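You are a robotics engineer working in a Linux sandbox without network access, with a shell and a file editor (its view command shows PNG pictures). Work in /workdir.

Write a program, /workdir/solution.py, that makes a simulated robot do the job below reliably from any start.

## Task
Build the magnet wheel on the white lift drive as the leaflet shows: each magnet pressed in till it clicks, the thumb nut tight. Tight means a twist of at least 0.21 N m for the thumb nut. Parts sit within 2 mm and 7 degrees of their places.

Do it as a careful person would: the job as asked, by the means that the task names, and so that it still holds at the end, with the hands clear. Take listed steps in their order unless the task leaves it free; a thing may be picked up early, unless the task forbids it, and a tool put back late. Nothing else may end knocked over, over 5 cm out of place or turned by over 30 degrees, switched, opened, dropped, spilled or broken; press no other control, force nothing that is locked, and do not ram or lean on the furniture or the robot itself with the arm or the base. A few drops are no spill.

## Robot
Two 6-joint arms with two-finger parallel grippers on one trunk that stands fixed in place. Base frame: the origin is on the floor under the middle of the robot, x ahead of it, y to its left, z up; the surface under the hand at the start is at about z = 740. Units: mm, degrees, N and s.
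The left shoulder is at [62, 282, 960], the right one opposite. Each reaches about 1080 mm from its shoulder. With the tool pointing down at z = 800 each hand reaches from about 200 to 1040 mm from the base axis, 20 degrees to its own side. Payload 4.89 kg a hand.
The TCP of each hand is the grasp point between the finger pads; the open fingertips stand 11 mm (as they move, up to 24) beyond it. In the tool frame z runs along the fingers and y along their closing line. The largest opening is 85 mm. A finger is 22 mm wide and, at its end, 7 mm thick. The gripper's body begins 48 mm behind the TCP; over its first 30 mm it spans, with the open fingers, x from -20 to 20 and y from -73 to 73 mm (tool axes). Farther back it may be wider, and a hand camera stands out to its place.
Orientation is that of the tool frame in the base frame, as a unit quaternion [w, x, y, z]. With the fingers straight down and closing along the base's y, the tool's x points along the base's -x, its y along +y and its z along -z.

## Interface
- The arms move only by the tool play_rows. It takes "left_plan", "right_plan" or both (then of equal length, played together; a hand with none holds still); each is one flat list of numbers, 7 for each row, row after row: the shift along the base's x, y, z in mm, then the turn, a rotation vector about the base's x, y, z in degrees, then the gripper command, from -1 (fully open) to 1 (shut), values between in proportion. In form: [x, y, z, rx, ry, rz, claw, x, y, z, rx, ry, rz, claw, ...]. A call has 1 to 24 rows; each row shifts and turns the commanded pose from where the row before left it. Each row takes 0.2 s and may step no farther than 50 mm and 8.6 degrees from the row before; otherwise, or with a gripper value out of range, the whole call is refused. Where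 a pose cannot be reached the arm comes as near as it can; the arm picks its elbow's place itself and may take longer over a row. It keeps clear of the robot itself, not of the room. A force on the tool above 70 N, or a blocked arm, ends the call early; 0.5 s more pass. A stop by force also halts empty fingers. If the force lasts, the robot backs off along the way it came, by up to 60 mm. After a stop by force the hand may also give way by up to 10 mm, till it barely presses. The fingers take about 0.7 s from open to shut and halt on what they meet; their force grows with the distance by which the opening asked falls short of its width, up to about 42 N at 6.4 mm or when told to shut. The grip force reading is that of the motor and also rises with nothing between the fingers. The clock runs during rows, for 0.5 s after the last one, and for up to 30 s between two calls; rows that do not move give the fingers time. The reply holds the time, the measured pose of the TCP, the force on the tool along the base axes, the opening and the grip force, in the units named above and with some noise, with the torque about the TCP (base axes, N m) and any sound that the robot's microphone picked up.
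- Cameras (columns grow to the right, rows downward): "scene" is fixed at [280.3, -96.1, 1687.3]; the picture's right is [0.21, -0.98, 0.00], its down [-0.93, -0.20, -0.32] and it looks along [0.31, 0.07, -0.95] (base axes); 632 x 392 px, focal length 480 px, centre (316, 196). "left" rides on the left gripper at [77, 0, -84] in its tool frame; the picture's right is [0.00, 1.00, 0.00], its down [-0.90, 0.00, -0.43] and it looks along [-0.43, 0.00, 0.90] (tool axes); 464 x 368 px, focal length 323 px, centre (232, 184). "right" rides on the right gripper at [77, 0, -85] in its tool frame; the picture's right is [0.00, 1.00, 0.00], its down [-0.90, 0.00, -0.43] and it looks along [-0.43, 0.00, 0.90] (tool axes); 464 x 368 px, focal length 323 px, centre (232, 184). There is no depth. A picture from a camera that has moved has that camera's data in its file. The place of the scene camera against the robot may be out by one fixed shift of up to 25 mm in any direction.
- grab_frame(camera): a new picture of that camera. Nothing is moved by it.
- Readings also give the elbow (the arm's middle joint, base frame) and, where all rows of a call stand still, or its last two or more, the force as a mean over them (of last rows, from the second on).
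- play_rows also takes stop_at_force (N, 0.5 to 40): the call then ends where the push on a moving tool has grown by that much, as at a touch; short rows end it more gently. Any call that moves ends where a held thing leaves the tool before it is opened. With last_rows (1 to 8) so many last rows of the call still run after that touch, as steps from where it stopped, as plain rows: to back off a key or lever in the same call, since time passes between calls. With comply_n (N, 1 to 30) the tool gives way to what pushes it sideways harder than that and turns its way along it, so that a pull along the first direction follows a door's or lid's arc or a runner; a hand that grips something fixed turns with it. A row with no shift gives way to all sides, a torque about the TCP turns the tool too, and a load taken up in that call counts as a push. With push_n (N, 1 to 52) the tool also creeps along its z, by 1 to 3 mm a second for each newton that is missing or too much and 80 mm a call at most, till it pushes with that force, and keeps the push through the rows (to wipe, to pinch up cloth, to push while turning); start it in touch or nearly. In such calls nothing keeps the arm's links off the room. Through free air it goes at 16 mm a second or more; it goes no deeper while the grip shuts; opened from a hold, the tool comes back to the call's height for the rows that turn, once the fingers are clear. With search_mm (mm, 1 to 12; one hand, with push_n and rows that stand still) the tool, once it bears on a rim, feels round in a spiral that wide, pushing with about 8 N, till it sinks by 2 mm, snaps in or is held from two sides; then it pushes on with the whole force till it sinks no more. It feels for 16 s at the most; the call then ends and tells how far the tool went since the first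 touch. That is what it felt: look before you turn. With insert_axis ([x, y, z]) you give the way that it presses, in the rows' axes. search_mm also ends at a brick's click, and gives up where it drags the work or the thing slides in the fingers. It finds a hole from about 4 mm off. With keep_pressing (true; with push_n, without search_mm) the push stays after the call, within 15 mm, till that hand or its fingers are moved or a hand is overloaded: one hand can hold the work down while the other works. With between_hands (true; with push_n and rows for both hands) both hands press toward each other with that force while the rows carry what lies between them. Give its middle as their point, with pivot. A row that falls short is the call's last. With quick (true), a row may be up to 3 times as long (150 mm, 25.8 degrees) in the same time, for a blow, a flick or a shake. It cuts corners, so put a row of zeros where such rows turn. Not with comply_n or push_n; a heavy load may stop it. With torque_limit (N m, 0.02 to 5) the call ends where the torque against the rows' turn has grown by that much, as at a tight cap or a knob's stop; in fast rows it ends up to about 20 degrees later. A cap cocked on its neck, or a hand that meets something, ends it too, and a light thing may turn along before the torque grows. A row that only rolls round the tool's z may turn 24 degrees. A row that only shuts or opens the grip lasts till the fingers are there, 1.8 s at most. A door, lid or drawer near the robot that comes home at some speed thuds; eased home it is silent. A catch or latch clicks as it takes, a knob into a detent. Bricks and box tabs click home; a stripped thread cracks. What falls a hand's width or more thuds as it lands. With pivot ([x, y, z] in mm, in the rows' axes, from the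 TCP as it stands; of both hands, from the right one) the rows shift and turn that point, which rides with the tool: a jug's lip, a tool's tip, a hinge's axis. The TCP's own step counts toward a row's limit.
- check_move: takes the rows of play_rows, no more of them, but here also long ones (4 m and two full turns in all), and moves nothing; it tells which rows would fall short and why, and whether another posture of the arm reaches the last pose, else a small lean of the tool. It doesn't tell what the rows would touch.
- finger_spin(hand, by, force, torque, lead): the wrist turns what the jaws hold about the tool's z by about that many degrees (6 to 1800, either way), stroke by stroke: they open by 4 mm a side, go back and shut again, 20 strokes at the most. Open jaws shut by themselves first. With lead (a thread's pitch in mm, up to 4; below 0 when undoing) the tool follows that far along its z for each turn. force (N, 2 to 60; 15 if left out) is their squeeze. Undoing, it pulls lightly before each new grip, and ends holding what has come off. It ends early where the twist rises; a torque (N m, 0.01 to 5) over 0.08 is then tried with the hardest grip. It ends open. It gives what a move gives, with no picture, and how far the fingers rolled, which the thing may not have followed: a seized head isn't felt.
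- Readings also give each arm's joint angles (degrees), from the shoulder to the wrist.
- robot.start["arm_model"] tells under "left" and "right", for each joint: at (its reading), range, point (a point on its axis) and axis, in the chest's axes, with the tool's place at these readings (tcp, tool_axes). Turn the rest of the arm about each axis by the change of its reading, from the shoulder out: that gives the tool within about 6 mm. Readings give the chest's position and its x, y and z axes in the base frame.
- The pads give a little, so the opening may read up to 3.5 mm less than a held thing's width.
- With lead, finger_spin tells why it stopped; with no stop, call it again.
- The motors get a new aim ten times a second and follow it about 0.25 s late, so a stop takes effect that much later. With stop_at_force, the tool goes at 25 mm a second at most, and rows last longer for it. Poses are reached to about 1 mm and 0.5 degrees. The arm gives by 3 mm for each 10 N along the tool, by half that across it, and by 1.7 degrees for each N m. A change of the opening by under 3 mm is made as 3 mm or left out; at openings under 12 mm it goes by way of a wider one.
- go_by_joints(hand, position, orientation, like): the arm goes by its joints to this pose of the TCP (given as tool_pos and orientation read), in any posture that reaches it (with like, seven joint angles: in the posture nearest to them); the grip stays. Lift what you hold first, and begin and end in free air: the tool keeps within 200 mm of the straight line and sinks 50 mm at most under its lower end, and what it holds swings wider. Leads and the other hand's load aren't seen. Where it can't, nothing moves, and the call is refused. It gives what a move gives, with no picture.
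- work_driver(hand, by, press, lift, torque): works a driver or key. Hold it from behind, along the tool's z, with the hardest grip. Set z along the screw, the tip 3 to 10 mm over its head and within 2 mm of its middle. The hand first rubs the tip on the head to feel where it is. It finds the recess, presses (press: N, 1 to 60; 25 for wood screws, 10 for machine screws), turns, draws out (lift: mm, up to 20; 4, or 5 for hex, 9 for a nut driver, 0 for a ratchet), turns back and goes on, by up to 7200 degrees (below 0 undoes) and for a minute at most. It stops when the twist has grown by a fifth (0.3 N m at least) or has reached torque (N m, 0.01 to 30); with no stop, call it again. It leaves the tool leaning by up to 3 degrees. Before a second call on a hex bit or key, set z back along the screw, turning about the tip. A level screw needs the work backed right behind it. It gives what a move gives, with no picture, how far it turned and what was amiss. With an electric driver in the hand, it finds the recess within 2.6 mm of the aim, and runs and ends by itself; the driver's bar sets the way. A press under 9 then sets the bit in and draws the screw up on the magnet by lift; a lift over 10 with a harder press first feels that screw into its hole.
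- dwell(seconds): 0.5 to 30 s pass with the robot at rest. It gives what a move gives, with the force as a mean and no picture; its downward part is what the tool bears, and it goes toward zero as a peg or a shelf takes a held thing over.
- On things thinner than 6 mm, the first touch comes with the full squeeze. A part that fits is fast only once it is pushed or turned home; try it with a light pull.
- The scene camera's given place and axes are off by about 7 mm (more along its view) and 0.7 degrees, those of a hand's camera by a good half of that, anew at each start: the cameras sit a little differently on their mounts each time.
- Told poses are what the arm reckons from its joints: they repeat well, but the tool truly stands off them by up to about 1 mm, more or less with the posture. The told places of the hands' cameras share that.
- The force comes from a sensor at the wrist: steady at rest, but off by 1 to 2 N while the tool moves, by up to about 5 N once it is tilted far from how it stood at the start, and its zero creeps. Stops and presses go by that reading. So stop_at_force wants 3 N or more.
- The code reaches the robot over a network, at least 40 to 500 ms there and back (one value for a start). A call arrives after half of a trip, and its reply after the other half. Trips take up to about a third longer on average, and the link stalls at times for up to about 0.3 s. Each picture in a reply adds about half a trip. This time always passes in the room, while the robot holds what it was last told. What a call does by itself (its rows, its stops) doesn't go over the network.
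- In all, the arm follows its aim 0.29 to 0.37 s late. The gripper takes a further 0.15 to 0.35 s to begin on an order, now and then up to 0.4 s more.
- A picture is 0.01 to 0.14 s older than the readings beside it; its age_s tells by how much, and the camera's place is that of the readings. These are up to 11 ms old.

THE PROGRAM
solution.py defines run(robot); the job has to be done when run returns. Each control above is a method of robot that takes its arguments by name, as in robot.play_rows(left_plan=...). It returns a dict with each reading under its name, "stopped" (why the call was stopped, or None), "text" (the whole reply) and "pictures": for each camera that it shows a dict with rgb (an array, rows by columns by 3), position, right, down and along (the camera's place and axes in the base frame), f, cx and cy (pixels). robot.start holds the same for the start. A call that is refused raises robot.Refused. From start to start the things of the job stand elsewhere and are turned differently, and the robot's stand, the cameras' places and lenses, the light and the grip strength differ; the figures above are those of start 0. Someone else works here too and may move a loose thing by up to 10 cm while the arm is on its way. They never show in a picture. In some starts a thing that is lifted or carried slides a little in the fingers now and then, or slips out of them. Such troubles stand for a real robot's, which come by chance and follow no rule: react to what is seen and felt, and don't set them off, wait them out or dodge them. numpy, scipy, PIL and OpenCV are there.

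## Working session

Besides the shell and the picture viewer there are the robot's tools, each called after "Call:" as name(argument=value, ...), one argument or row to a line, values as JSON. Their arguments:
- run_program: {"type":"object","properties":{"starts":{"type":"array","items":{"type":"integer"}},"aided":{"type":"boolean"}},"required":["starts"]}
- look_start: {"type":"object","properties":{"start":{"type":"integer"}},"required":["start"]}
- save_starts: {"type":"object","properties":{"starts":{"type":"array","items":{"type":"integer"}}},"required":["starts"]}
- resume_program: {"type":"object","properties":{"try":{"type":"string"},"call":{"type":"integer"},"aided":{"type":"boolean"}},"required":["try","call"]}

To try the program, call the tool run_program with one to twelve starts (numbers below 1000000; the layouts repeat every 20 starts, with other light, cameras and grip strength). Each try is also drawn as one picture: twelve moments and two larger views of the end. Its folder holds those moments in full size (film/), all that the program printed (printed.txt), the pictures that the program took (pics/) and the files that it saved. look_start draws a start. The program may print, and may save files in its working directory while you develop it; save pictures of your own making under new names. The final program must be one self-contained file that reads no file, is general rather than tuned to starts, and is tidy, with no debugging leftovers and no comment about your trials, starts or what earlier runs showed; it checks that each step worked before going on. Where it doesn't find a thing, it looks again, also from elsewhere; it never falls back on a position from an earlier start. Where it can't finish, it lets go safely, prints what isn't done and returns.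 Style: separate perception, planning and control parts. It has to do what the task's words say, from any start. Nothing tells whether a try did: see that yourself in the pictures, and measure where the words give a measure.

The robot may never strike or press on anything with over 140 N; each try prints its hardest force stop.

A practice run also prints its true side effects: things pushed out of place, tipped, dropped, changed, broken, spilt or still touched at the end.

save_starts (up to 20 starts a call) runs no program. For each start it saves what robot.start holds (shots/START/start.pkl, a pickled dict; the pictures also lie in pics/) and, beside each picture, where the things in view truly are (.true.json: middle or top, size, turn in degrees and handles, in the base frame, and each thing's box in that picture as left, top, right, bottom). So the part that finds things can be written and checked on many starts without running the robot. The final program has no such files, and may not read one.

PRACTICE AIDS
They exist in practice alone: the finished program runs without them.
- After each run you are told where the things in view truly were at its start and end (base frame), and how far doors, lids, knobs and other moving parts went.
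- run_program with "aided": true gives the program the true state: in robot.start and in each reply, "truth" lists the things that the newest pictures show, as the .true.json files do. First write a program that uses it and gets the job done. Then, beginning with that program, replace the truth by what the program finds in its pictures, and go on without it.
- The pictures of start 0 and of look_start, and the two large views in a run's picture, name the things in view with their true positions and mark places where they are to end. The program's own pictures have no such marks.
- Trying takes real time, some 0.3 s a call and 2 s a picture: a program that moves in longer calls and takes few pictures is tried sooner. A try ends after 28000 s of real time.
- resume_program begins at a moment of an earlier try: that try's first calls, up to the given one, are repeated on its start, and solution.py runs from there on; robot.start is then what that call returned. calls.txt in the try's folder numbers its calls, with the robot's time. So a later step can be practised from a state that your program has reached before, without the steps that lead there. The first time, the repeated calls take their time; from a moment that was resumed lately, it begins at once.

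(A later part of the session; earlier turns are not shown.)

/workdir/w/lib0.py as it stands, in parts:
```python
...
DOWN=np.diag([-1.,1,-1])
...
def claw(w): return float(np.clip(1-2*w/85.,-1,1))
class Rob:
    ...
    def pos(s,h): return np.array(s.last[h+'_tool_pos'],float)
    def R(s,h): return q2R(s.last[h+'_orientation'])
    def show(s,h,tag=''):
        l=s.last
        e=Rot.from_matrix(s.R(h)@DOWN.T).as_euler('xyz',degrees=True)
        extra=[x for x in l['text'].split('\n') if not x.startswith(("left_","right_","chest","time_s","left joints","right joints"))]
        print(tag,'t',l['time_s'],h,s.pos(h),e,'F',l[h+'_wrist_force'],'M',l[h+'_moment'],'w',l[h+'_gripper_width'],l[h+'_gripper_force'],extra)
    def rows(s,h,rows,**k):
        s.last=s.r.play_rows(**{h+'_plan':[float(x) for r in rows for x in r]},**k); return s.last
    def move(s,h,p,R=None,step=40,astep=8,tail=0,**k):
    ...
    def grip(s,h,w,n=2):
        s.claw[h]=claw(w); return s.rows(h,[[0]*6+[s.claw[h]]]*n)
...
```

Call:
run_program(
  starts=[0],
)

```text
start 0: the program ran to its end; ended at 159 s after 131 calls; force stops 0; side effects: none; picture: runs/004_start0/film.png
truly, at the start (base frame, mm): lift drive middle [576.0, 21.0, 772.0], turned 98.0 degrees; wheel hub middle [664.0, -174.0, 751.0], turned -83.0 degrees; wheel arm middle [543.0, 312.0, 750.0], turned -86.0 degrees; wheel arm middle [543.0, 208.0, 750.0], turned 84.0 degrees; wheel arm middle [605.0, 312.0, 750.0], turned -96.0 degrees; wheel arm middle [605.0, 208.0, 750.0], turned 95.0 degrees; wheel arm middle [667.0, 312.0, 750.0], turned -82.0 degrees; wheel arm middle [667.0, 208.0, 750.0], turned 88.0 degrees; clamp disc middle [655.0, -250.0, 749.0], turned -97.0 degrees; pot magnet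 middle [548.0, -180.0, 751.0], turned 83.0 degrees; pot magnet middle [542.0, -230.0, 751.0], turned 83.0 degrees; pot magnet middle [536.0, -279.0, 751.0], turned 83.0 degrees; pot magnet middle [594.0, -186.0, 751.0], turned 83.0 degrees; pot magnet middle [588.0, -235.0, 751.0], turned 83.0 degrees; pot magnet middle [582.0, -285.0, 751.0], turned 83.0 degrees; thumb nut middle [646.0, -317.0, 751.0], turned 83.0 degrees
truly, at the end (base frame, mm): lift drive middle [576.0, 21.0, 772.0], turned 98.0 degrees; wheel hub middle [664.0, -174.0, 751.0], turned -83.0 degrees; wheel arm middle [543.0, 312.0, 750.0], turned -86.0 degrees; wheel arm middle [543.0, 208.0, 750.0], turned 84.0 degrees; wheel arm middle [605.0, 312.0, 750.0], turned -96.0 degrees; wheel arm middle [605.0, 208.0, 750.0], turned 95.0 degrees; wheel arm middle [667.0, 312.0, 750.0], turned -82.0 degrees; wheel arm middle [667.0, 208.0, 750.0], turned 88.0 degrees; clamp disc middle [655.0, -250.0, 749.0], turned -97.0 degrees; pot magnet middle [548.0, -180.0, 751.0], turned 83.0 degrees; pot magnet middle [542.0, -230.0, 751.0], turned 83.0 degrees; pot magnet middle [536.0, -279.0, 751.0], turned 83.0 degrees; pot magnet middle [594.0, -186.0, 751.0], turned 83.0 degrees; pot magnet middle [588.0, -235.0, 751.0], turned 83.0 degrees; pot magnet middle [582.0, -285.0, 751.0], turned 83.0 degrees; thumb nut middle [646.0, -317.0, 751.0], turned 83.0 degrees
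F [0.4, -0.2, 0.0] M [0.03, 0.04, 0.01] w 20.4 0.0 []
 t 90.7 left [575.6  20.6 900. ] [0. 0. 0.] F [0.1, -0.1, 0.3] M [0.02, 0.01, 0.0] w 0.0 30.8 []
av0 t 96.8 left [626.1 207.6 782.5] [0.34 0.11 0.  ] F [-0.5, -0.1, 1.0] M [0.02, -0.06, 0.01] w 85.2 0.0 []
av1 t 98.5 left [636. 208. 770.] [-0.16 20.04 -0.26] F [0.0, -0.2, -0.4] M [0.06, -0.01, 0.03] w 85.2 0.1 []
av2 t 102.1 left [605.4 229.4 783.4] [ 0.16 -0.   90.49] F [0.3, -0.7, 0.2] M [0.12, 0.04, 0.0] w 85.2 0.0 []
av3 t 103.8 left [605.6 239.9 768.7] [-0.01 19.87 89.92] F [-0.7, -0.7, 0.7] M [0.11, -0.06, 0.06] w 85.2 0.0 []
av4 t 107.2 left [584.3 212.7 782.6] [  0.32   0.26 167.94] F [0.4, -0.2, 0.2] M [0.04, 0.06, 0.01] w 85.2 0.1 []
av5 t 108.6 left [580.1 214.8 776.1] [  0.17  10.41 167.91] F [0.5, 0.0, 1.3] M [0.01, 0.13, 0.02] w 85.2 0.1 ['left hand out of reach, approached as far as the arm can: row 2 (row 2: joint 6 at its end (1 is at the shoulder); short by 3.0 mm and 3.0 degrees)']
av6 t 117.9 left [605.  187.8 783. ] [  0.16   0.   -90.16] F [0.4, 0.1, 0.9] M [-0.01, 0.06, 0.02] w 85.2 0.1 []
av7 t 119.6 left [604.9 176.3 769.6] [  0.17  20.2  -89.97] F [0.7, -0.3, 0.7] M [0.03, 0.06, 0.04] w 85.2 0.0 []
hv0 t 128.2 right [ 687.4 -174.8  784.1] [ 0.34  0.   -0.11] F [-0.5, 0.5, 0.3] M [-0.07, -0.08, 0.01] w 85.2 0.0 []
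hv1 t 129.8 right [ 694.3 -173.7  777.5] [-0.25 14.82 -0.15] F [-0.6, 1.2, 1.0] M [-0.15, -0.12, 0.06] w 85.2 0.0 []
hv2 t 132.5 right [ 676.3 -153.7  783.6] [ 0.26 -0.02 60.1 ] F [0.0, 0.5, -0.4] M [-0.07, -0.03, 0.0] w 85.2 0.2 []
hv3 t 134.1 right [ 678.8 -148.   777.1] [ 0.13 14.93 60.08] F [0.0, 0.8, 0.3] M [-0.08, -0.05, 0.01] w 85.2 0.1 []
hv4 t 139.1 right [ 676.5 -194.1  783.9] [ -0.07   0.35 -60.1 ] F [-0.3, 0.4, 0.2] M [-0.06, -0.06, 0.02] w 85.2 0.0 []
hv5 t 140.6 right [ 678.3 -200.   777.3] [  0.35  14.79 -59.96] F [-0.5, 1.3, 0.8] M [-0.22, -0.06, 0.03] w 85.2 0.1 []
hv6 t 143.4 right [ 652.7 -193.7  783.5] [   0.     0.  -120.1] F [-0.2, 0.9, 0.0] M [-0.12, -0.03, 0.0] w 85.2 0.1 []
hv7 t 144.9 right [ 650.  -200.   776.6] [   0.04   15.13 -119.57] F [-0.3, 0.5, -0.8] M [-0.05, -0.05, 0.01] w 85.2 0.1 []
hv8 t 150.7 right [ 679.4 -280.7  776.2] [ 0.25 15.06  0.15] F [-0.2, 1.7, 1.4] M [-0.22, -0.08, 0.08] w 85.2 0.1 []
hv9 t 152.7 right [ 665.5 -279.4  789.5] [  0.   -15.17   0.  ] F [0.4, 0.0, -1.8] M [0.01, -0.02, 0.01] w 85.2 0.0 []
hv10 t 156.0 right [ 653.2 -262.   792.5] [-0.01  0.16 80.18] F [-0.4, 0.4, -0.3] M [-0.04, -0.07, 0.01] w 85.2 0.0 []
```

```bash
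cd /workdir; head -32 runs/004_start0/printed.txt | cut -c1-120; python3 - <<'E'
from PIL import Image
import numpy as np,cv2
def crop(n,cx,cy,h,s):
    im=np.array(Image.open(f'runs/004_start0/{n}.png').convert('RGB'))
    return cv2.resize(im[cy-h:cy+h,cx-h:cx+h],None,fx=s,fy=s,interpolation=cv2.INTER_CUBIC)
a=np.hstack([crop('hv1',232,184,90,4),crop('av1',232,184,90,4)])
b=np.hstack([crop('dv14',232,184,45,8),crop('dv1',232,174,45,8)])
Image.fromarray(np.vstack([a,b])).save('w/m1.png')
E
```

```text
 t 3.8 left [575.6  19.3 900.3] [0.23 0.11 0.11] F [-0.1, 0.5, 0.2] M [-0.09, -0.01, 0.0] w 85.2 0.1 []
zero t 4.7 left [575.9  19.8 900.5] [0.   0.11 0.11] F [0.6, 0.5, -0.2] M [-0.08, 0.08, 0.01] w 85.2 0.1 []
zero t 5.6 left [575.9  19.8 900.5] [0.   0.11 0.11] F [0.5, 0.6, 0.0] M [-0.09, 0.06, 0.0] w 85.2 0.0 []
zero t 6.5 left [575.9  19.8 900.5] [0.   0.11 0.11] F [0.5, 0.7, 0.1] M [-0.1, 0.08, 0.01] w 85.2 0.1 []
corr t 7.3 left [576.3  21.7 899.6] [-0.    0.11 -0.46] F [0.1, 0.5, 0.4] M [-0.06, 0.02, 0.01] w 85.2 0.0 []
corr t 8.2 left [575.5  20.7 899.9] [0.   0.11 0.11] F [0.2, 0.3, 0.0] M [-0.03, 0.03, 0.0] w 85.2 0.0 []
corr t 9.1 left [576.5  20.9 900.6] [0.   0.11 0.  ] F [0.6, -0.2, 0.2] M [0.04, 0.08, 0.0] w 85.2 0.1 []
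corr t 10.0 left [576.5  20.8 899.6] [ 0.11 -0.34 -0.  ] F [0.7, -0.3, 0.7] M [0.03, 0.1, 0.01] w 85.2 0.0 []
corr t 10.9 left [575.2  21.5 899.9] [0. 0. 0.] F [0.1, -0.3, -0.1] M [0.03, 0.01, 0.01] w 85.2 0.1 []
corr t 11.8 left [576.3  21.  899.8] [0.   0.11 0.  ] F [0.7, -0.3, -0.3] M [0.04, 0.11, 0.01] w 85.2 0.1 []
x+.2 t 12.7 left [576.3  21.1 899.9] [0.   0.11 0.  ] F [0.6, -0.5, -0.3] M [0.06, 0.09, 0.01] w 85.2 0.1 []
x+.2 t 13.6 left [576.3  21.1 899.9] [0.   0.11 0.  ] F [0.7, -0.3, -0.3] M [0.03, 0.11, 0.01] w 85.2 0.0 []
x+.2 t 14.5 left [576.3  21.1 899.9] [0.   0.11 0.  ] F [0.5, -0.3, -0.1] M [0.03, 0.09, 0.01] w 85.2 0.1 []
x+.2 t 15.3 left [577.2  21.1 900.1] [0.   0.11 0.  ] F [0.4, -0.4, 0.4] M [0.06, 0.06, 0.01] w 85.2 0.0 []
x+.2 t 16.2 left [577.1  21.  900.2] [0.   0.11 0.  ] F [0.3, -0.3, 0.3] M [0.05, 0.05, 0.01] w 85.2 0.1 []
x+.2 t 17.1 left [577.1  21.  900.2] [0.   0.11 0.  ] F [0.3, -0.5, 0.6] M [0.07, 0.05, 0.01] w 85.2 0.1 []
x+.2 t 18.0 left [577.1  21.  900.2] [0.   0.11 0.  ] F [0.2, -0.7, 0.3] M [0.1, 0.03, 0.01] w 85.2 0.1 []
x+.2 t 18.9 left [577.9  21.3 900.1] [0.   0.11 0.  ] F [0.1, -0.2, 1.0] M [0.01, 0.02, 0.01] w 85.2 0.0 []
x-.2 t 19.8 left [578.   21.3 900.1] [0.   0.11 0.  ] F [0.1, -0.3, 0.9] M [0.04, 0.01, 0.01] w 85.2 0.2 []
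x-.2 t 20.7 left [577.3  20.8 900.2] [0. 0. 0.] F [0.0, -0.2, 0.4] M [0.03, 0.0, 0.02] w 85.2 0.0 []
x-.2 t 21.6 left [577.3  20.8 900.2] [0.   0.11 0.  ] F [0.1, -0.3, 0.5] M [0.05, 0.02, 0.01] w 85.2 0.0 []
x-.2 t 22.5 left [577.3  20.8 900.2] [0.   0.11 0.  ] F [0.2, -0.3, 0.2] M [0.04, 0.02, 0.01] w 85.2 0.0 []
x-.2 t 23.4 left [577.3  20.8 900.2] [0.   0.11 0.  ] F [0.3, -0.3, 0.4] M [0.05, 0.04, 0.01] w 85.2 0.0 []
x-.2 t 24.3 left [577.3  20.8 900.2] [0.   0.11 0.  ] F [0.1, -0.3, 0.1] M [0.04, 0.0, 0.01] w 85.2 0.0 []
x-.2 t 25.2 left [576.2  20.8 900.2] [0. 0. 0.] F [0.9, -0.2, 0.5] M [0.03, 0.13, 0.01] w 85.2 0.0 []
x-.2 t 26.1 left [576.3  20.9 900.1] [0.   0.11 0.  ] F [0.8, -0.1, 0.4] M [0.01, 0.11, 0.01] w 85.2 0.2 []
y+.3 t 26.9 left [576.3  20.9 900.2] [0.   0.11 0.46] F [0.3, -0.3, 0.1] M [0.03, 0.05, 0.0] w 85.2 0.1 []
y+.3 t 27.9 left [576.2  21.9 900.1] [0.   0.11 0.46] F [0.3, -0.9, -0.1] M [0.14, 0.05, 0.0] w 85.2 0.0 []
y+.3 t 28.7 left [576.2  21.9 900.1] [0.   0.11 1.03] F [0.6, -0.5, -0.1] M [0.09, 0.09, 0.01] w 85.2 0.1 []
y+.3 t 29.6 left [576.2  21.9 900.1] [0.   0.11 1.03] F [0.5, -0.4, 0.2] M [0.06, 0.07, 0.01] w 85.2 0.1 []
y+.3 t 30.5 left [575.9  22.7 900. ] [0.  0.  1.6] F [0.1, 0.2, 0.0] M [0.0, 0.02, 0.02] w 85.2 0.0 []
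dv0 t 31.6 left [571.8  21.1 867.6] [-0.11 -0.   -0.11] F [0.5, 0.0, 0.8] M [0.02, 0.07, 0.01] w 85.2 0.1 []
```

View /workdir/w/m1.png

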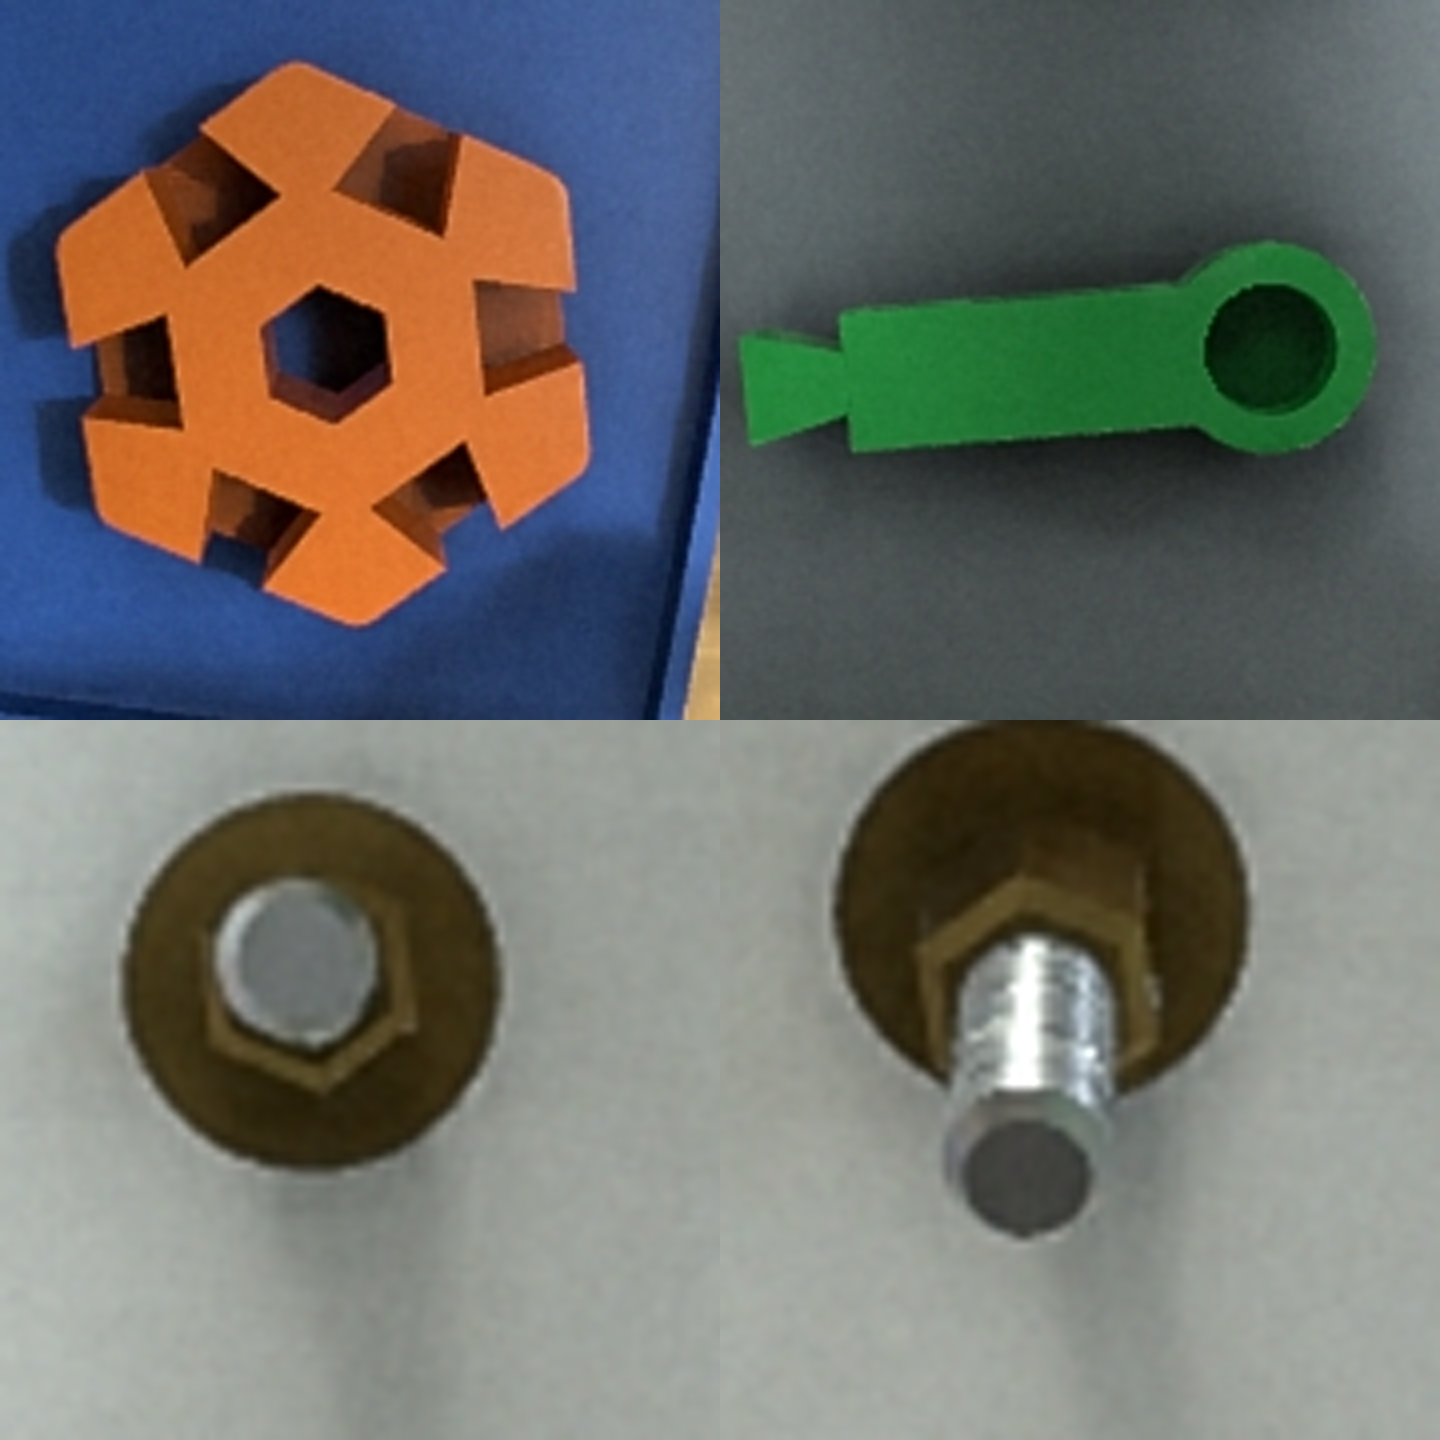

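```bash
cd /workdir; cat > w/e3.py <<'E'
def run(robot):
    r=Rob(robot); h='left'
    c=r.pos(h).copy()
    def go(p,n=None,tail=0,**k):
        nonlocal c
        d=np.array(p,float)-c; n=n or max(1,math.ceil(np.linalg.norm(d)/40))
        r.rows(h,[[*(d/n),0,0,0,r.claw[h]]]*n+[[0]*6+[r.claw[h]]]*tail,**k); c=np.array(p,float)
        e=Rot.from_matrix(r.R(h)@DOWN.T).as_euler('xyz',degrees=True)
        print('n',n,'tail',tail,'d',d,'err',r.pos(h)-c,e)
    go([560,300,1026]); go([576,21,900],tail=2)
    rng=np.random.default_rng(0)
    for i in range(6): go(np.array([576,21,900])+rng.uniform(-3,3,3))
    for i in range(6): go(np.array([576,21,900])+rng.uniform(-3,3,3),tail=2)
    for i in range(6): go(np.array([576,21,900])+rng.uniform(-10,10,3),n=3,tail=2)
    for i in range(8): go(c+[0,0,-2])
    for i in range(5): go(c+[0,0,-3],n=3,stop_at_force=5)
    r.grip(h,0,6)
    def touch(x,y,z,name):
        r.move(h,[x,y,860],DOWN); r.move(h,[x,y,z+24+5],DOWN)
        r.rows(h,[[0,0,-1,0,0,0,r.claw[h]]]*14,stop_at_force=4); r.show(h,name)
        r.rows(h,[[0]*6+[r.claw[h]]]*3); r.show(h,name)
        r.rows(h,[[0,0,5,0,0,0,r.claw[h]]]); r.show(h,name)
        r.move(h,[x,y,860],DOWN)
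    touch(576+35,21,770,'plate')
    touch(576,21-65,773,'ring')
    touch(576,21,805,'stud')
    touch(440,21,740,'table')
    touch(575,260,744,'tray')
    r.grip(h,50,6); touch(440,21,738,'table50')
    r.grip(h,30,6); touch(440,21,740,'table30')
    r.grip(h,14,6); touch(440,21,740,'table14')
    r.grip(h,85,6); touch(440,21,728,'table85')
E
cat w/lib0.py w/e3.py > solution.py
```

```text
(no output)
```

Call:
run_program(
  starts=[0],
  aided=true,
)

```text
start 0: the program ran to its end; ended at 128 s after 92 calls; force stops 0; side effects: none; picture: runs/005_start0/film.png
truly, at the start (base frame, mm): lift drive middle [576.0, 21.0, 772.0], turned 98.0 degrees; wheel hub middle [664.0, -174.0, 751.0], turned -83.0 degrees; wheel arm middle [543.0, 312.0, 750.0], turned -86.0 degrees; wheel arm middle [543.0, 208.0, 750.0], turned 84.0 degrees; wheel arm middle [605.0, 312.0, 750.0], turned -96.0 degrees; wheel arm middle [605.0, 208.0, 750.0], turned 95.0 degrees; wheel arm middle [667.0, 312.0, 750.0], turned -82.0 degrees; wheel arm middle [667.0, 208.0, 750.0], turned 88.0 degrees; clamp disc middle [655.0, -250.0, 749.0], turned -97.0 degrees; pot magnet middle [548.0, -180.0, 751.0], turned 83.0 degrees; pot magnet middle [542.0, -230.0, 751.0], turned 83.0 degrees; pot magnet middle [536.0, -279.0, 751.0], turned 83.0 degrees; pot magnet middle [594.0, -186.0, 751.0], turned 83.0 degrees; pot magnet middle [588.0, -235.0, 751.0], turned 83.0 degrees; pot magnet middle [582.0, -285.0, 751.0], turned 83.0 degrees; thumb nut middle [646.0, -317.0, 751.0], turned 83.0 degrees
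truly, at the end (base frame, mm): lift drive middle [576.0, 21.0, 772.0], turned 98.0 degrees; wheel hub middle [664.0, -174.0, 751.0], turned -83.0 degrees; wheel arm middle [543.0, 312.0, 750.0], turned -86.0 degrees; wheel arm middle [543.0, 208.0, 750.0], turned 84.0 degrees; wheel arm middle [605.0, 312.0, 750.0], turned -96.0 degrees; wheel arm middle [605.0, 208.0, 750.0], turned 95.0 degrees; wheel arm middle [667.0, 312.0, 750.0], turned -82.0 degrees; wheel arm middle [667.0, 208.0, 750.0], turned 88.0 degrees; clamp disc middle [655.0, -250.0, 749.0], turned -97.0 degrees; pot magnet middle [548.0, -180.0, 751.0], turned 83.0 degrees; pot magnet middle [542.0, -230.0, 751.0], turned 83.0 degrees; pot magnet middle [536.0, -279.0, 751.0], turned 83.0 degrees; pot magnet middle [594.0, -186.0, 751.0], turned 83.0 degrees; pot magnet middle [588.0, -235.0, 751.0], turned 83.0 degrees; pot magnet middle [582.0, -285.0, 751.0], turned 83.0 degrees; thumb nut middle [646.0, -317.0, 751.0], turned 83.0 degrees
eft [575.  259.1 767.2] [ 0.46 -0.12  0.11] F [0.3, -0.3, 1.4] M [0.01, 0.02, 0.0] w 0.0 33.3 ["stopped in row 10 (left hand): the force on the tool changed by as much as was asked; the commanded pose now lies on the row's line, as far along as the tool got"]
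tray t 82.8 left [575.  259.1 767.2] [ 0.46 -0.12  0.11] F [0.1, -0.4, 0.9] M [0.04, 0.02, 0.0] w 0.0 34.2 []
tray t 83.7 left [575.1 259.1 772.3] [ 0.46 -0.23  0.11] F [-0.1, -0.6, 0.0] M [0.08, -0.01, 0.0] w 0.0 33.7 []
table50 t 93.3 left [440.7  20.6 760.4] [-0.    0.11 -0.23] F [0.6, 0.1, 1.5] M [0.0, 0.1, 0.02] w 49.7 0.1 ["stopped in row 9 (left hand): the force on the tool changed by as much as was asked; the commanded pose now lies on the row's line, as far along as the tool got"]
table50 t 94.6 left [440.7  20.6 760.4] [-0.11  0.11 -0.23] F [0.7, 0.3, 1.1] M [-0.04, 0.1, 0.02] w 49.7 0.1 []
table50 t 95.5 left [440.8  20.7 765.8] [-0.11 -0.   -0.23] F [0.4, 0.1, 0.3] M [-0.03, 0.05, 0.0] w 49.7 0.2 []
table30 t 103.6 left [440.1  20.7 762.9] [-0.    0.11 -0.23] F [0.2, 0.0, 1.1] M [0.01, 0.03, 0.02] w 29.5 0.1 ["stopped in row 8 (left hand): the force on the tool changed by as much as was asked; the commanded pose now lies on the row's line, as far along as the tool got"]
table30 t 104.9 left [440.1  20.7 762.9] [-0.11  0.11 -0.23] F [0.3, -0.2, 1.0] M [0.03, 0.03, 0.02] w 29.5 0.0 []
table30 t 105.8 left [439.9  21.  767.9] [-0.11  0.11 -0.23] F [0.2, -0.5, 0.6] M [0.09, 0.04, 0.0] w 29.5 0.0 []
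table14 t 113.8 left [439.7  21.5 763.8] [-0.23 -0.11  0.34] F [0.0, 0.1, 1.6] M [0.0, -0.02, 0.01] w 13.7 0.0 ["stopped in row 8 (left hand): the force on the tool changed by as much as was asked; the commanded pose now lies on the row's line, as far along as the tool got"]
table14 t 115.1 left [439.6  21.5 763.8] [-0.23 -0.11  0.34] F [-0.3, -0.1, 1.7] M [0.02, -0.03, 0.01] w 13.7 0.2 []
table14 t 116.0 left [439.9  21.5 768.7] [-0.23 -0.11  0.34] F [0.1, 0.0, 0.0] M [-0.01, 0.03, -0.01] w 13.7 0.0 []
table85 t 124.8 left [439.6  20.8 750.1] [-0.11 -0.   -0.23] F [0.5, 0.0, 1.6] M [0.0, 0.07, 0.0] w 85.2 0.4 ["stopped in row 10 (left hand): the force on the tool changed by as much as was asked; the commanded pose now lies on the row's line, as far along as the tool got"]
table85 t 126.1 left [439.6  20.8 750.2] [-0.11 -0.   -0.23] F [0.3, 0.1, 1.6] M [0.01, 0.07, 0.01] w 85.2 0.1 []
table85 t 127.0 left [439.5  20.9 755.3] [-0.11 -0.   -0.23] F [0.0, 0.1, 0.5] M [-0.02, 0.02, -0.01] w 85.2 0.1 []
```

```bash
cd /workdir; cat runs/005_start0/printed.txt | cut -c1-260
```

```text
n 4 tail 0 d [-148.5    4.2   -0.2] err [-0.3 -0.5 -0.5] [-0.11 -0.23  0.11]
n 8 tail 2 d [  16. -279. -126.] err [-0.2 -1.1 -0.8] [0.   0.11 0.11]
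n 1 tail 0 d [ 0.82 -1.38 -2.75] err [ 0.28 -0.72 -1.15] [0.   0.11 0.11]
n 1 tail 0 d [-3.72  3.26  5.23] err [-0.2  -0.68 -0.98] [0.   0.11 0.11]
n 1 tail 0 d [ 3.54 -0.5  -2.21] err [-0.34 -0.78 -0.56] [0.   0.11 0.11]
n 1 tail 0 d [ 1.97  0.52 -3.25] err [-0.11 -0.6  -0.42] [0.   0.11 0.11]
n 1 tail 0 d [-0.47 -4.69  4.36] err [ 0.16 -0.2  -0.58] [0.   0.11 0.11]
n 1 tail 0 d [-4.09  4.98 -1.13] err [ 0.15 -1.18 -0.75] [-0.11  0.    0.11]
n 1 tail 2 d [ 0.74 -2.64 -3.08] err [-0.2  -0.34 -0.57] [0.   0.11 0.11]
n 1 tail 2 d [-1.05  1.49  3.71] err [-0.25 -0.92 -0.28] [0.   0.11 0.11]
n 1 tail 2 d [ 2.95 -1.72  2.1 ] err [-0.69 -0.8  -0.18] [0.   0.11 0.11]
n 1 tail 2 d [ 2.19  1.81 -2.08] err [ 0.11 -1.01 -0.4 ] [0.   0.11 0.11]
n 1 tail 2 d [-1.75 -1.78 -3.09] err [ 0.17 -0.43 -0.41] [0.   0.11 0.11]
n 1 tail 2 d [0.2  0.82 1.05] err [-0.43 -0.55 -0.26] [0.   0.11 0.11]
n 3 tail 2 d [-1.61  7.64  9.82] err [-0.52 -1.09 -0.78] [0.   0.11 0.11]
n 3 tail 2 d [ -2.56  -6.36 -12.24] err [-0.56 -0.93 -0.24] [0.   0.11 0.11]
n 3 tail 2 d [ 4.73 -4.67  1.39] err [ 0.11 -1.16 -0.13] [0.   0.11 0.11]
n 3 tail 2 d [ 5.92 -2.22  4.63] err [-0.01 -0.94 -0.46] [0.   0.11 0.11]
n 3 tail 2 d [-16.13  12.11   3.28] err [ 0.02 -0.45 -0.44] [0.   0.11 0.11]
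n 3 tail 2 d [  3.11   0.88 -14.57] err [-0.19 -0.53 -0.97] [0.   0.11 0.11]
n 1 tail 0 d [ 0.  0. -2.] err [-0.29 -0.63 -1.07] [0.   0.11 0.11]
n 1 tail 0 d [ 0.  0. -2.] err [-0.19 -0.93 -0.87] [0.   0.11 0.11]
n 1 tail 0 d [ 0.  0. -2.] err [-0.29 -0.73 -0.97] [0.   0.11 0.11]
n 1 tail 0 d [ 0.  0. -2.] err [-0.29 -0.83 -1.07] [0.   0.11 0.11]
n 1 tail 0 d [ 0.  0. -2.] err [-0.19 -0.63 -1.17] [0.   0.11 0.11]
n 1 tail 0 d [ 0.  0. -2.] err [-0.29 -0.63 -0.77] [0.   0.11 0.11]
n 1 tail 0 d [ 0.  0. -2.] err [-0.39 -0.63 -0.77] [0.   0.11 0.11]
n 1 tail 0 d [ 0.  0. -2.] err [-0.29 -0.73 -1.17] [0.   0.11 0.11]
n 3 tail 0 d [ 0.  0. -3.] err [-0.29 -0.93 -0.87] [0.   0.11 0.11]
n 3 tail 0 d [ 0.  0. -3.] err [-0.39 -0.83 -0.97] [0.   0.11 0.11]
n 3 tail 0 d [ 0.  0. -3.] err [-0.29 -0.93 -1.17] [0.   0.11 0.11]
n 3 tail 0 d [ 0.  0. -3.] err [-0.19 -0.83 -0.97] [0.   0.11 0.11]
n 3 tail 0 d [ 0.  0. -3.] err [-0.19 -1.03 -0.77] [0.   0.11 0.11]
plate t 48.8 left [611.3  20.9 793.1] [ 0.12 -0.34 -0.46] F [0.5, -0.5, 1.5] M [0.08, 0.13, 0.02] w 0.0 34.1 ["stopped in row 10 (left hand): the force on the tool changed by as much as was asked; the commanded pose now lies on the row's line, as far along as 
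plate t 50.1 left [611.4  20.9 793.1] [ 0.12 -0.34 -0.46] F [0.4, -0.3, 0.9] M [0.05, 0.07, 0.02] w 0.0 33.8 []
plate t 51.0 left [611.   21.1 798.3] [ 0.12 -0.34 -0.46] F [0.0, -0.1, 0.1] M [0.02, -0.01, -0.01] w 0.0 34.1 []
ring t 56.5 left [575.9 -43.8 796.9] [-0.11  0.    0.11] F [-0.3, 0.7, 1.0] M [-0.09, -0.02, 0.02] w 0.0 32.2 ["stopped in row 8 (left hand): the force on the tool changed by as much as was asked; the commanded pose now lies on the row's line, as far along as 
ring t 57.8 left [575.9 -43.8 796.9] [-0.11  0.    0.11] F [0.0, 0.3, 0.6] M [-0.06, 0.0, 0.02] w 0.0 32.4 []
ring t 58.7 left [575.5 -43.6 801.9] [-0.11  0.11  0.11] F [-0.2, -0.2, 0.4] M [0.03, -0.03, 0.0] w 0.0 33.6 []
stud t 64.2 left [575.9  20.4 828.3] [0.34 0.23 0.12] F [-0.2, 0.2, 1.4] M [-0.03, 0.02, 0.02] w 0.0 33.8 ["stopped in row 10 (left hand): the force on the tool changed by as much as was asked; the commanded pose now lies on the row's line, as far along as the
stud t 65.5 left [575.9  20.4 828.3] [0.34 0.23 0.12] F [0.2, -0.2, 0.7] M [0.02, 0.05, 0.02] w 0.0 33.9 []
stud t 66.4 left [576.   20.5 833. ] [0.34 0.23 0.12] F [0.6, -0.6, 0.2] M [0.08, 0.09, 0.0] w 0.0 33.7 []
table t 72.2 left [440.1  21.  763.2] [ 0.46  0.23 -0.46] F [0.1, -0.4, 1.4] M [0.06, 0.02, 0.02] w 0.0 33.9 ["stopped in row 8 (left hand): the force on the tool changed by as much as was asked; the commanded pose now lies on the row's line, as far along as t
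table t 73.5 left [440.1  21.  763.2] [ 0.46  0.23 -0.46] F [0.2, -0.2, 0.8] M [0.03, 0.03, 0.02] w 0.0 33.3 []
table t 74.3 left [439.9  21.  768.2] [ 0.46  0.23 -0.46] F [0.6, -0.2, 0.4] M [0.02, 0.09, 0.01] w 0.0 33.3 []
tray t 81.5 left [575.  259.1 767.2] [ 0.46 -0.12  0.11] F [0.3, -0.3, 1.4] M [0.01, 0.02, 0.0] w 0.0 33.3 ["stopped in row 10 (left hand): the force on the tool changed by as much as was asked; the commanded pose now lies on the row's line, as far along as th
tray t 82.8 left [575.  259.1 767.2] [ 0.46 -0.12  0.11] F [0.1, -0.4, 0.9] M [0.04, 0.02, 0.0] w 0.0 34.2 []
tray t 83.7 left [575.1 259.1 772.3] [ 0.46 -0.23  0.11] F [-0.1, -0.6, 0.0] M [0.08, -0.01, 0.0] w 0.0 33.7 []
table50 t 93.3 left [440.7  20.6 760.4] [-0.    0.11 -0.23] F [0.6, 0.1, 1.5] M [0.0, 0.1, 0.02] w 49.7 0.1 ["stopped in row 9 (left hand): the force on the tool changed by as much as was asked; the commanded pose now lies on the row's line, as far along as th
table50 t 94.6 left [440.7  20.6 760.4] [-0.11  0.11 -0.23] F [0.7, 0.3, 1.1] M [-0.04, 0.1, 0.02] w 49.7 0.1 []
table50 t 95.5 left [440.8  20.7 765.8] [-0.11 -0.   -0.23] F [0.4, 0.1, 0.3] M [-0.03, 0.05, 0.0] w 49.7 0.2 []
table30 t 103.6 left [440.1  20.7 762.9] [-0.    0.11 -0.23] F [0.2, 0.0, 1.1] M [0.01, 0.03, 0.02] w 29.5 0.1 ["stopped in row 8 (left hand): the force on the tool changed by as much as was asked; the commanded pose now lies on the row's line, as far along as
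table30 t 104.9 left [440.1  20.7 762.9] [-0.11  0.11 -0.23] F [0.3, -0.2, 1.0] M [0.03, 0.03, 0.02] w 29.5 0.0 []
table30 t 105.8 left [439.9  21.  767.9] [-0.11  0.11 -0.23] F [0.2, -0.5, 0.6] M [0.09, 0.04, 0.0] w 29.5 0.0 []
table14 t 113.8 left [439.7  21.5 763.8] [-0.23 -0.11  0.34] F [0.0, 0.1, 1.6] M [0.0, -0.02, 0.01] w 13.7 0.0 ["stopped in row 8 (left hand): the force on the tool changed by as much as was asked; the commanded pose now lies on the row's line, as far along as
table14 t 115.1 left [439.6  21.5 763.8] [-0.23 -0.11  0.34] F [-0.3, -0.1, 1.7] M [0.02, -0.03, 0.01] w 13.7 0.2 []
table14 t 116.0 left [439.9  21.5 768.7] [-0.23 -0.11  0.34] F [0.1, 0.0, 0.0] M [-0.01, 0.03, -0.01] w 13.7 0.0 []
table85 t 124.8 left [439.6  20.8 750.1] [-0.11 -0.   -0.23] F [0.5, 0.0, 1.6] M [0.0, 0.07, 0.0] w 85.2 0.4 ["stopped in row 10 (left hand): the force on the tool changed by as much as was asked; the commanded pose now lies on the row's line, as far along as 
table85 t 126.1 left [439.6  20.8 750.2] [-0.11 -0.   -0.23] F [0.3, 0.1, 1.6] M [0.01, 0.07, 0.01] w 85.2 0.1 []
table85 t 127.0 left [439.5  20.9 755.3] [-0.11 -0.   -0.23] F [0.0, 0.1, 0.5] M [-0.02, 0.02, -0.01] w 85.2 0.1 []
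```

```bash
cd /workdir; cat > w/geo.py <<'E'
import numpy as np, pickle, cv2, glob
from scipy.spatial.transform import Rotation as Rot
from scipy.ndimage import map_coordinates
from scipy.optimize import least_squares
from PIL import Image
np.set_printoptions(precision=3,suppress=True,linewidth=200)
def Rz(a): return Rot.from_euler('z',a,degrees=True).as_matrix()
class Shot:
    def __init__(s,f):
        p,last,_=pickle.load(open(f,'rb')); s.name=f
        s.rgb=p['rgb']; s.img=cv2.GaussianBlur(p['rgb'].astype(np.float32),(0,0),0.6)
        s.R=Rot.from_matrix(np.column_stack([p['right'],p['down'],p['along']])).as_matrix(); s.p=np.array(p['position']); s.f=p['f']; s.c=np.array([p['cx'],p['cy']])-0.5
        s.last=last
    def cam(s,m): return s.R@Rot.from_rotvec(m[3:6],degrees=True).as_matrix(), s.p+s.R@m[:3]
    def proj(s,P,m):
        R,p=s.cam(m); q=(P-p)@R; x=q[:,:2]/q[:,2:]
        k=m[7] if len(m)>7 else 0; f=s.f*(1+(m[6] if len(m)>6 else 0))
        return x*(1+k*(x**2).sum(1,keepdims=True))*f+s.c
    def back(s,uv,z,m):
        R,p=s.cam(m); d=np.c_[(np.atleast_2d(uv)-s.c)/s.f,np.ones(len(np.atleast_2d(uv)))]@R.T
        return p+d*((z-p[2])/d[:,2:])
    def rect(s,c,z,m,half,res=0.1,yaw=0):
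        g=np.arange(-half,half,res); X,Y=np.meshgrid(g,-g)
        P=np.c_[X.ravel(),Y.ravel(),0*X.ravel()]@Rz(yaw).T+[c[0],c[1],z]
        uv=s.proj(P,m).astype(np.float32).reshape(*X.shape,2)
        return cv2.remap(s.rgb,uv[...,0],uv[...,1],cv2.INTER_CUBIC)
def edges(s,uv,n,reach,minstr=6):
    t=np.arange(-reach-1,reach+1.01,0.5)
    pts=uv[:,None]+t[None,:,None]*n[:,None]
    prof=cv2.remap(s.img,pts[...,0].astype(np.float32),pts[...,1].astype(np.float32),cv2.INTER_CUBIC)
    g=np.linalg.norm(prof[:,2:]-prof[:,:-2],axis=2); tt=t[1:-1]
    w=g*np.exp(-0.5*(tt/reach)**2)
    k=np.clip(w.argmax(1),1,len(tt)-2); i=np.arange(len(k))
    for _ in range(2): k=np.clip(k+(g[i,k+1]>g[i,k])-(g[i,k-1]>g[i,k]),1,len(tt)-2)
    a,b,c=g[i,k-1],g[i,k],g[i,k+1]
    ok=(b>=a)&(b>=c)&(b>minstr)
    off=tt[k]+0.25*(a-c)/np.minimum(a-2*b+c,-1e-6)
    H,W=s.rgb.shape[:2]; ok&=(uv[:,0]>reach+2)&(uv[:,0]<W-reach-3)&(uv[:,1]>reach+2)&(uv[:,1]<H-reach-3)
    return off,ok
def circle(r,z,n=60,a0=0,a1=360,c=(0,0)):
    a=np.radians(a0+(a1-a0)*(np.arange(n)+.5)/n)
    return np.c_[c[0]+r*np.cos(a),c[1]+r*np.sin(a),z+0*a],np.c_[-np.sin(a),np.cos(a),0*a]
def seg(p,q,z,n=6,m=0.12):
    p=np.array([*p,z]);q=np.array([*q,z]);t=np.linspace(m,1-m,n)[:,None]
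    return p+t*(q-p),np.tile((q-p)/np.linalg.norm(q-p),(n,1))
def cat(L): return np.vstack([l[0] for l in L]),np.vstack([l[1] for l in L])
def bundle(shots,model,x,mount,reaches,prior=None,vis=None,verbose=True):
    for reach in reaches:
        P,T=model(x); obs=[]
        for s in shots:
            uv=s.proj(P,mount(x,s)); d=s.proj(P+0.1*T,mount(x,s))-uv; d/=np.linalg.norm(d,axis=1,keepdims=True); n=np.c_[-d[:,1],d[:,0]]
            off,ok=edges(s,uv,n,reach)
            if vis: ok&=vis(s,P,T,x)
            obs.append((uv+n*off[:,None],n,ok))
        def res(x,split=False):
            P,T=model(x)
            r=[((s.proj(P[ok],mount(x,s))-e[ok])*n[ok]).sum(1) for s,(e,n,ok) in zip(shots,obs)]
            if split: return r
            return np.concatenate(r+([prior(x)] if prior else []))
        x=least_squares(res,x,loss='cauchy',f_scale=max(0.25,reach/6)).x
        r=res(x,True)
    if verbose: print('med',np.array([np.median(abs(a)) for a in r]))
    return x,obs
def draw(s,P,m,sc=2):
    im=cv2.resize(s.rgb,None,fx=sc,fy=sc,interpolation=cv2.INTER_CUBIC)
    for u in (s.proj(P,m)+.5)*sc-.5: cv2.circle(im,(int(u[0]*16),int(u[1]*16)),12,(255,0,255),-1,cv2.LINE_AA,4)
    return im
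E
cat > w/g1.py <<'E'
from geo import *
S=[Shot(f'../runs/004_start0/dv{k}.pkl') for k in range(18)]
m0=np.zeros(6)
Image.fromarray(np.hstack([S[0].rect((576,21),774,m0,100,0.25),S[14].rect((576,21),774,m0,100,0.25)])).save('m1.png')
def model(x):
    P,T=cat([circle(x[3],0,120),circle(x[4],0,120),circle(x[5],x[6],40),circle(x[7],x[8],30)])
    return P+x[:3],T
def vis(s,P,T,x):
    out=np.c_[T[:,1],-T[:,0]]; d=((s.p-P)[:,:2]*out).sum(1); v=np.ones(len(P),bool)
    v[:120]=d[:120]<0; v[120:240]=d[120:240]>0
    return v
x=np.r_[576,21,774,70,60,11,-3.5,3,31,np.zeros(8)]
def prior(x): return np.r_[x[9:12]/10,x[12:15]/2,x[15:17]*1e4]
x,obs=bundle(S,model,x,lambda x,s:x[9:],[12,8,5,3,2,2],prior,vis); print(x)
def prior(x): return np.r_[x[9:12]/10,x[12:15]/2]
x2,obs=bundle(S,model,x,lambda x,s:x[9:],[2,2],prior,vis); print(x2)
Image.fromarray(np.vstack([np.hstack([draw(S[k],model(x)[0],x[9:]) for k in ks]) for ks in ((0,5),(14,15))])).save('m2.png')
np.save('x_drive.npy',x)
E
cd w; python3 g1.py
```

```text
med [0.145 0.154 0.156 0.217 0.201 0.148 0.202 0.167 0.404 0.242 0.255 0.132 0.116 0.384 0.111 0.25  0.264 0.184]
[569.559  19.389 772.233  72.794  62.861  12.011  -3.245   2.995  31.107   2.078  -0.16   -7.661   0.005  -0.101  -0.581   0.     -0.   ]
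med [0.164 0.156 0.161 0.21  0.22  0.168 0.156 0.176 0.408 0.233 0.26  0.137 0.102 0.363 0.111 0.186 0.229 0.191]
[569.596  19.402 772.174  72.398  62.539  11.946  -3.127   2.98   31.062   2.094  -0.191  -7.858  -0.002  -0.107  -0.571   0.006   0.005]
```

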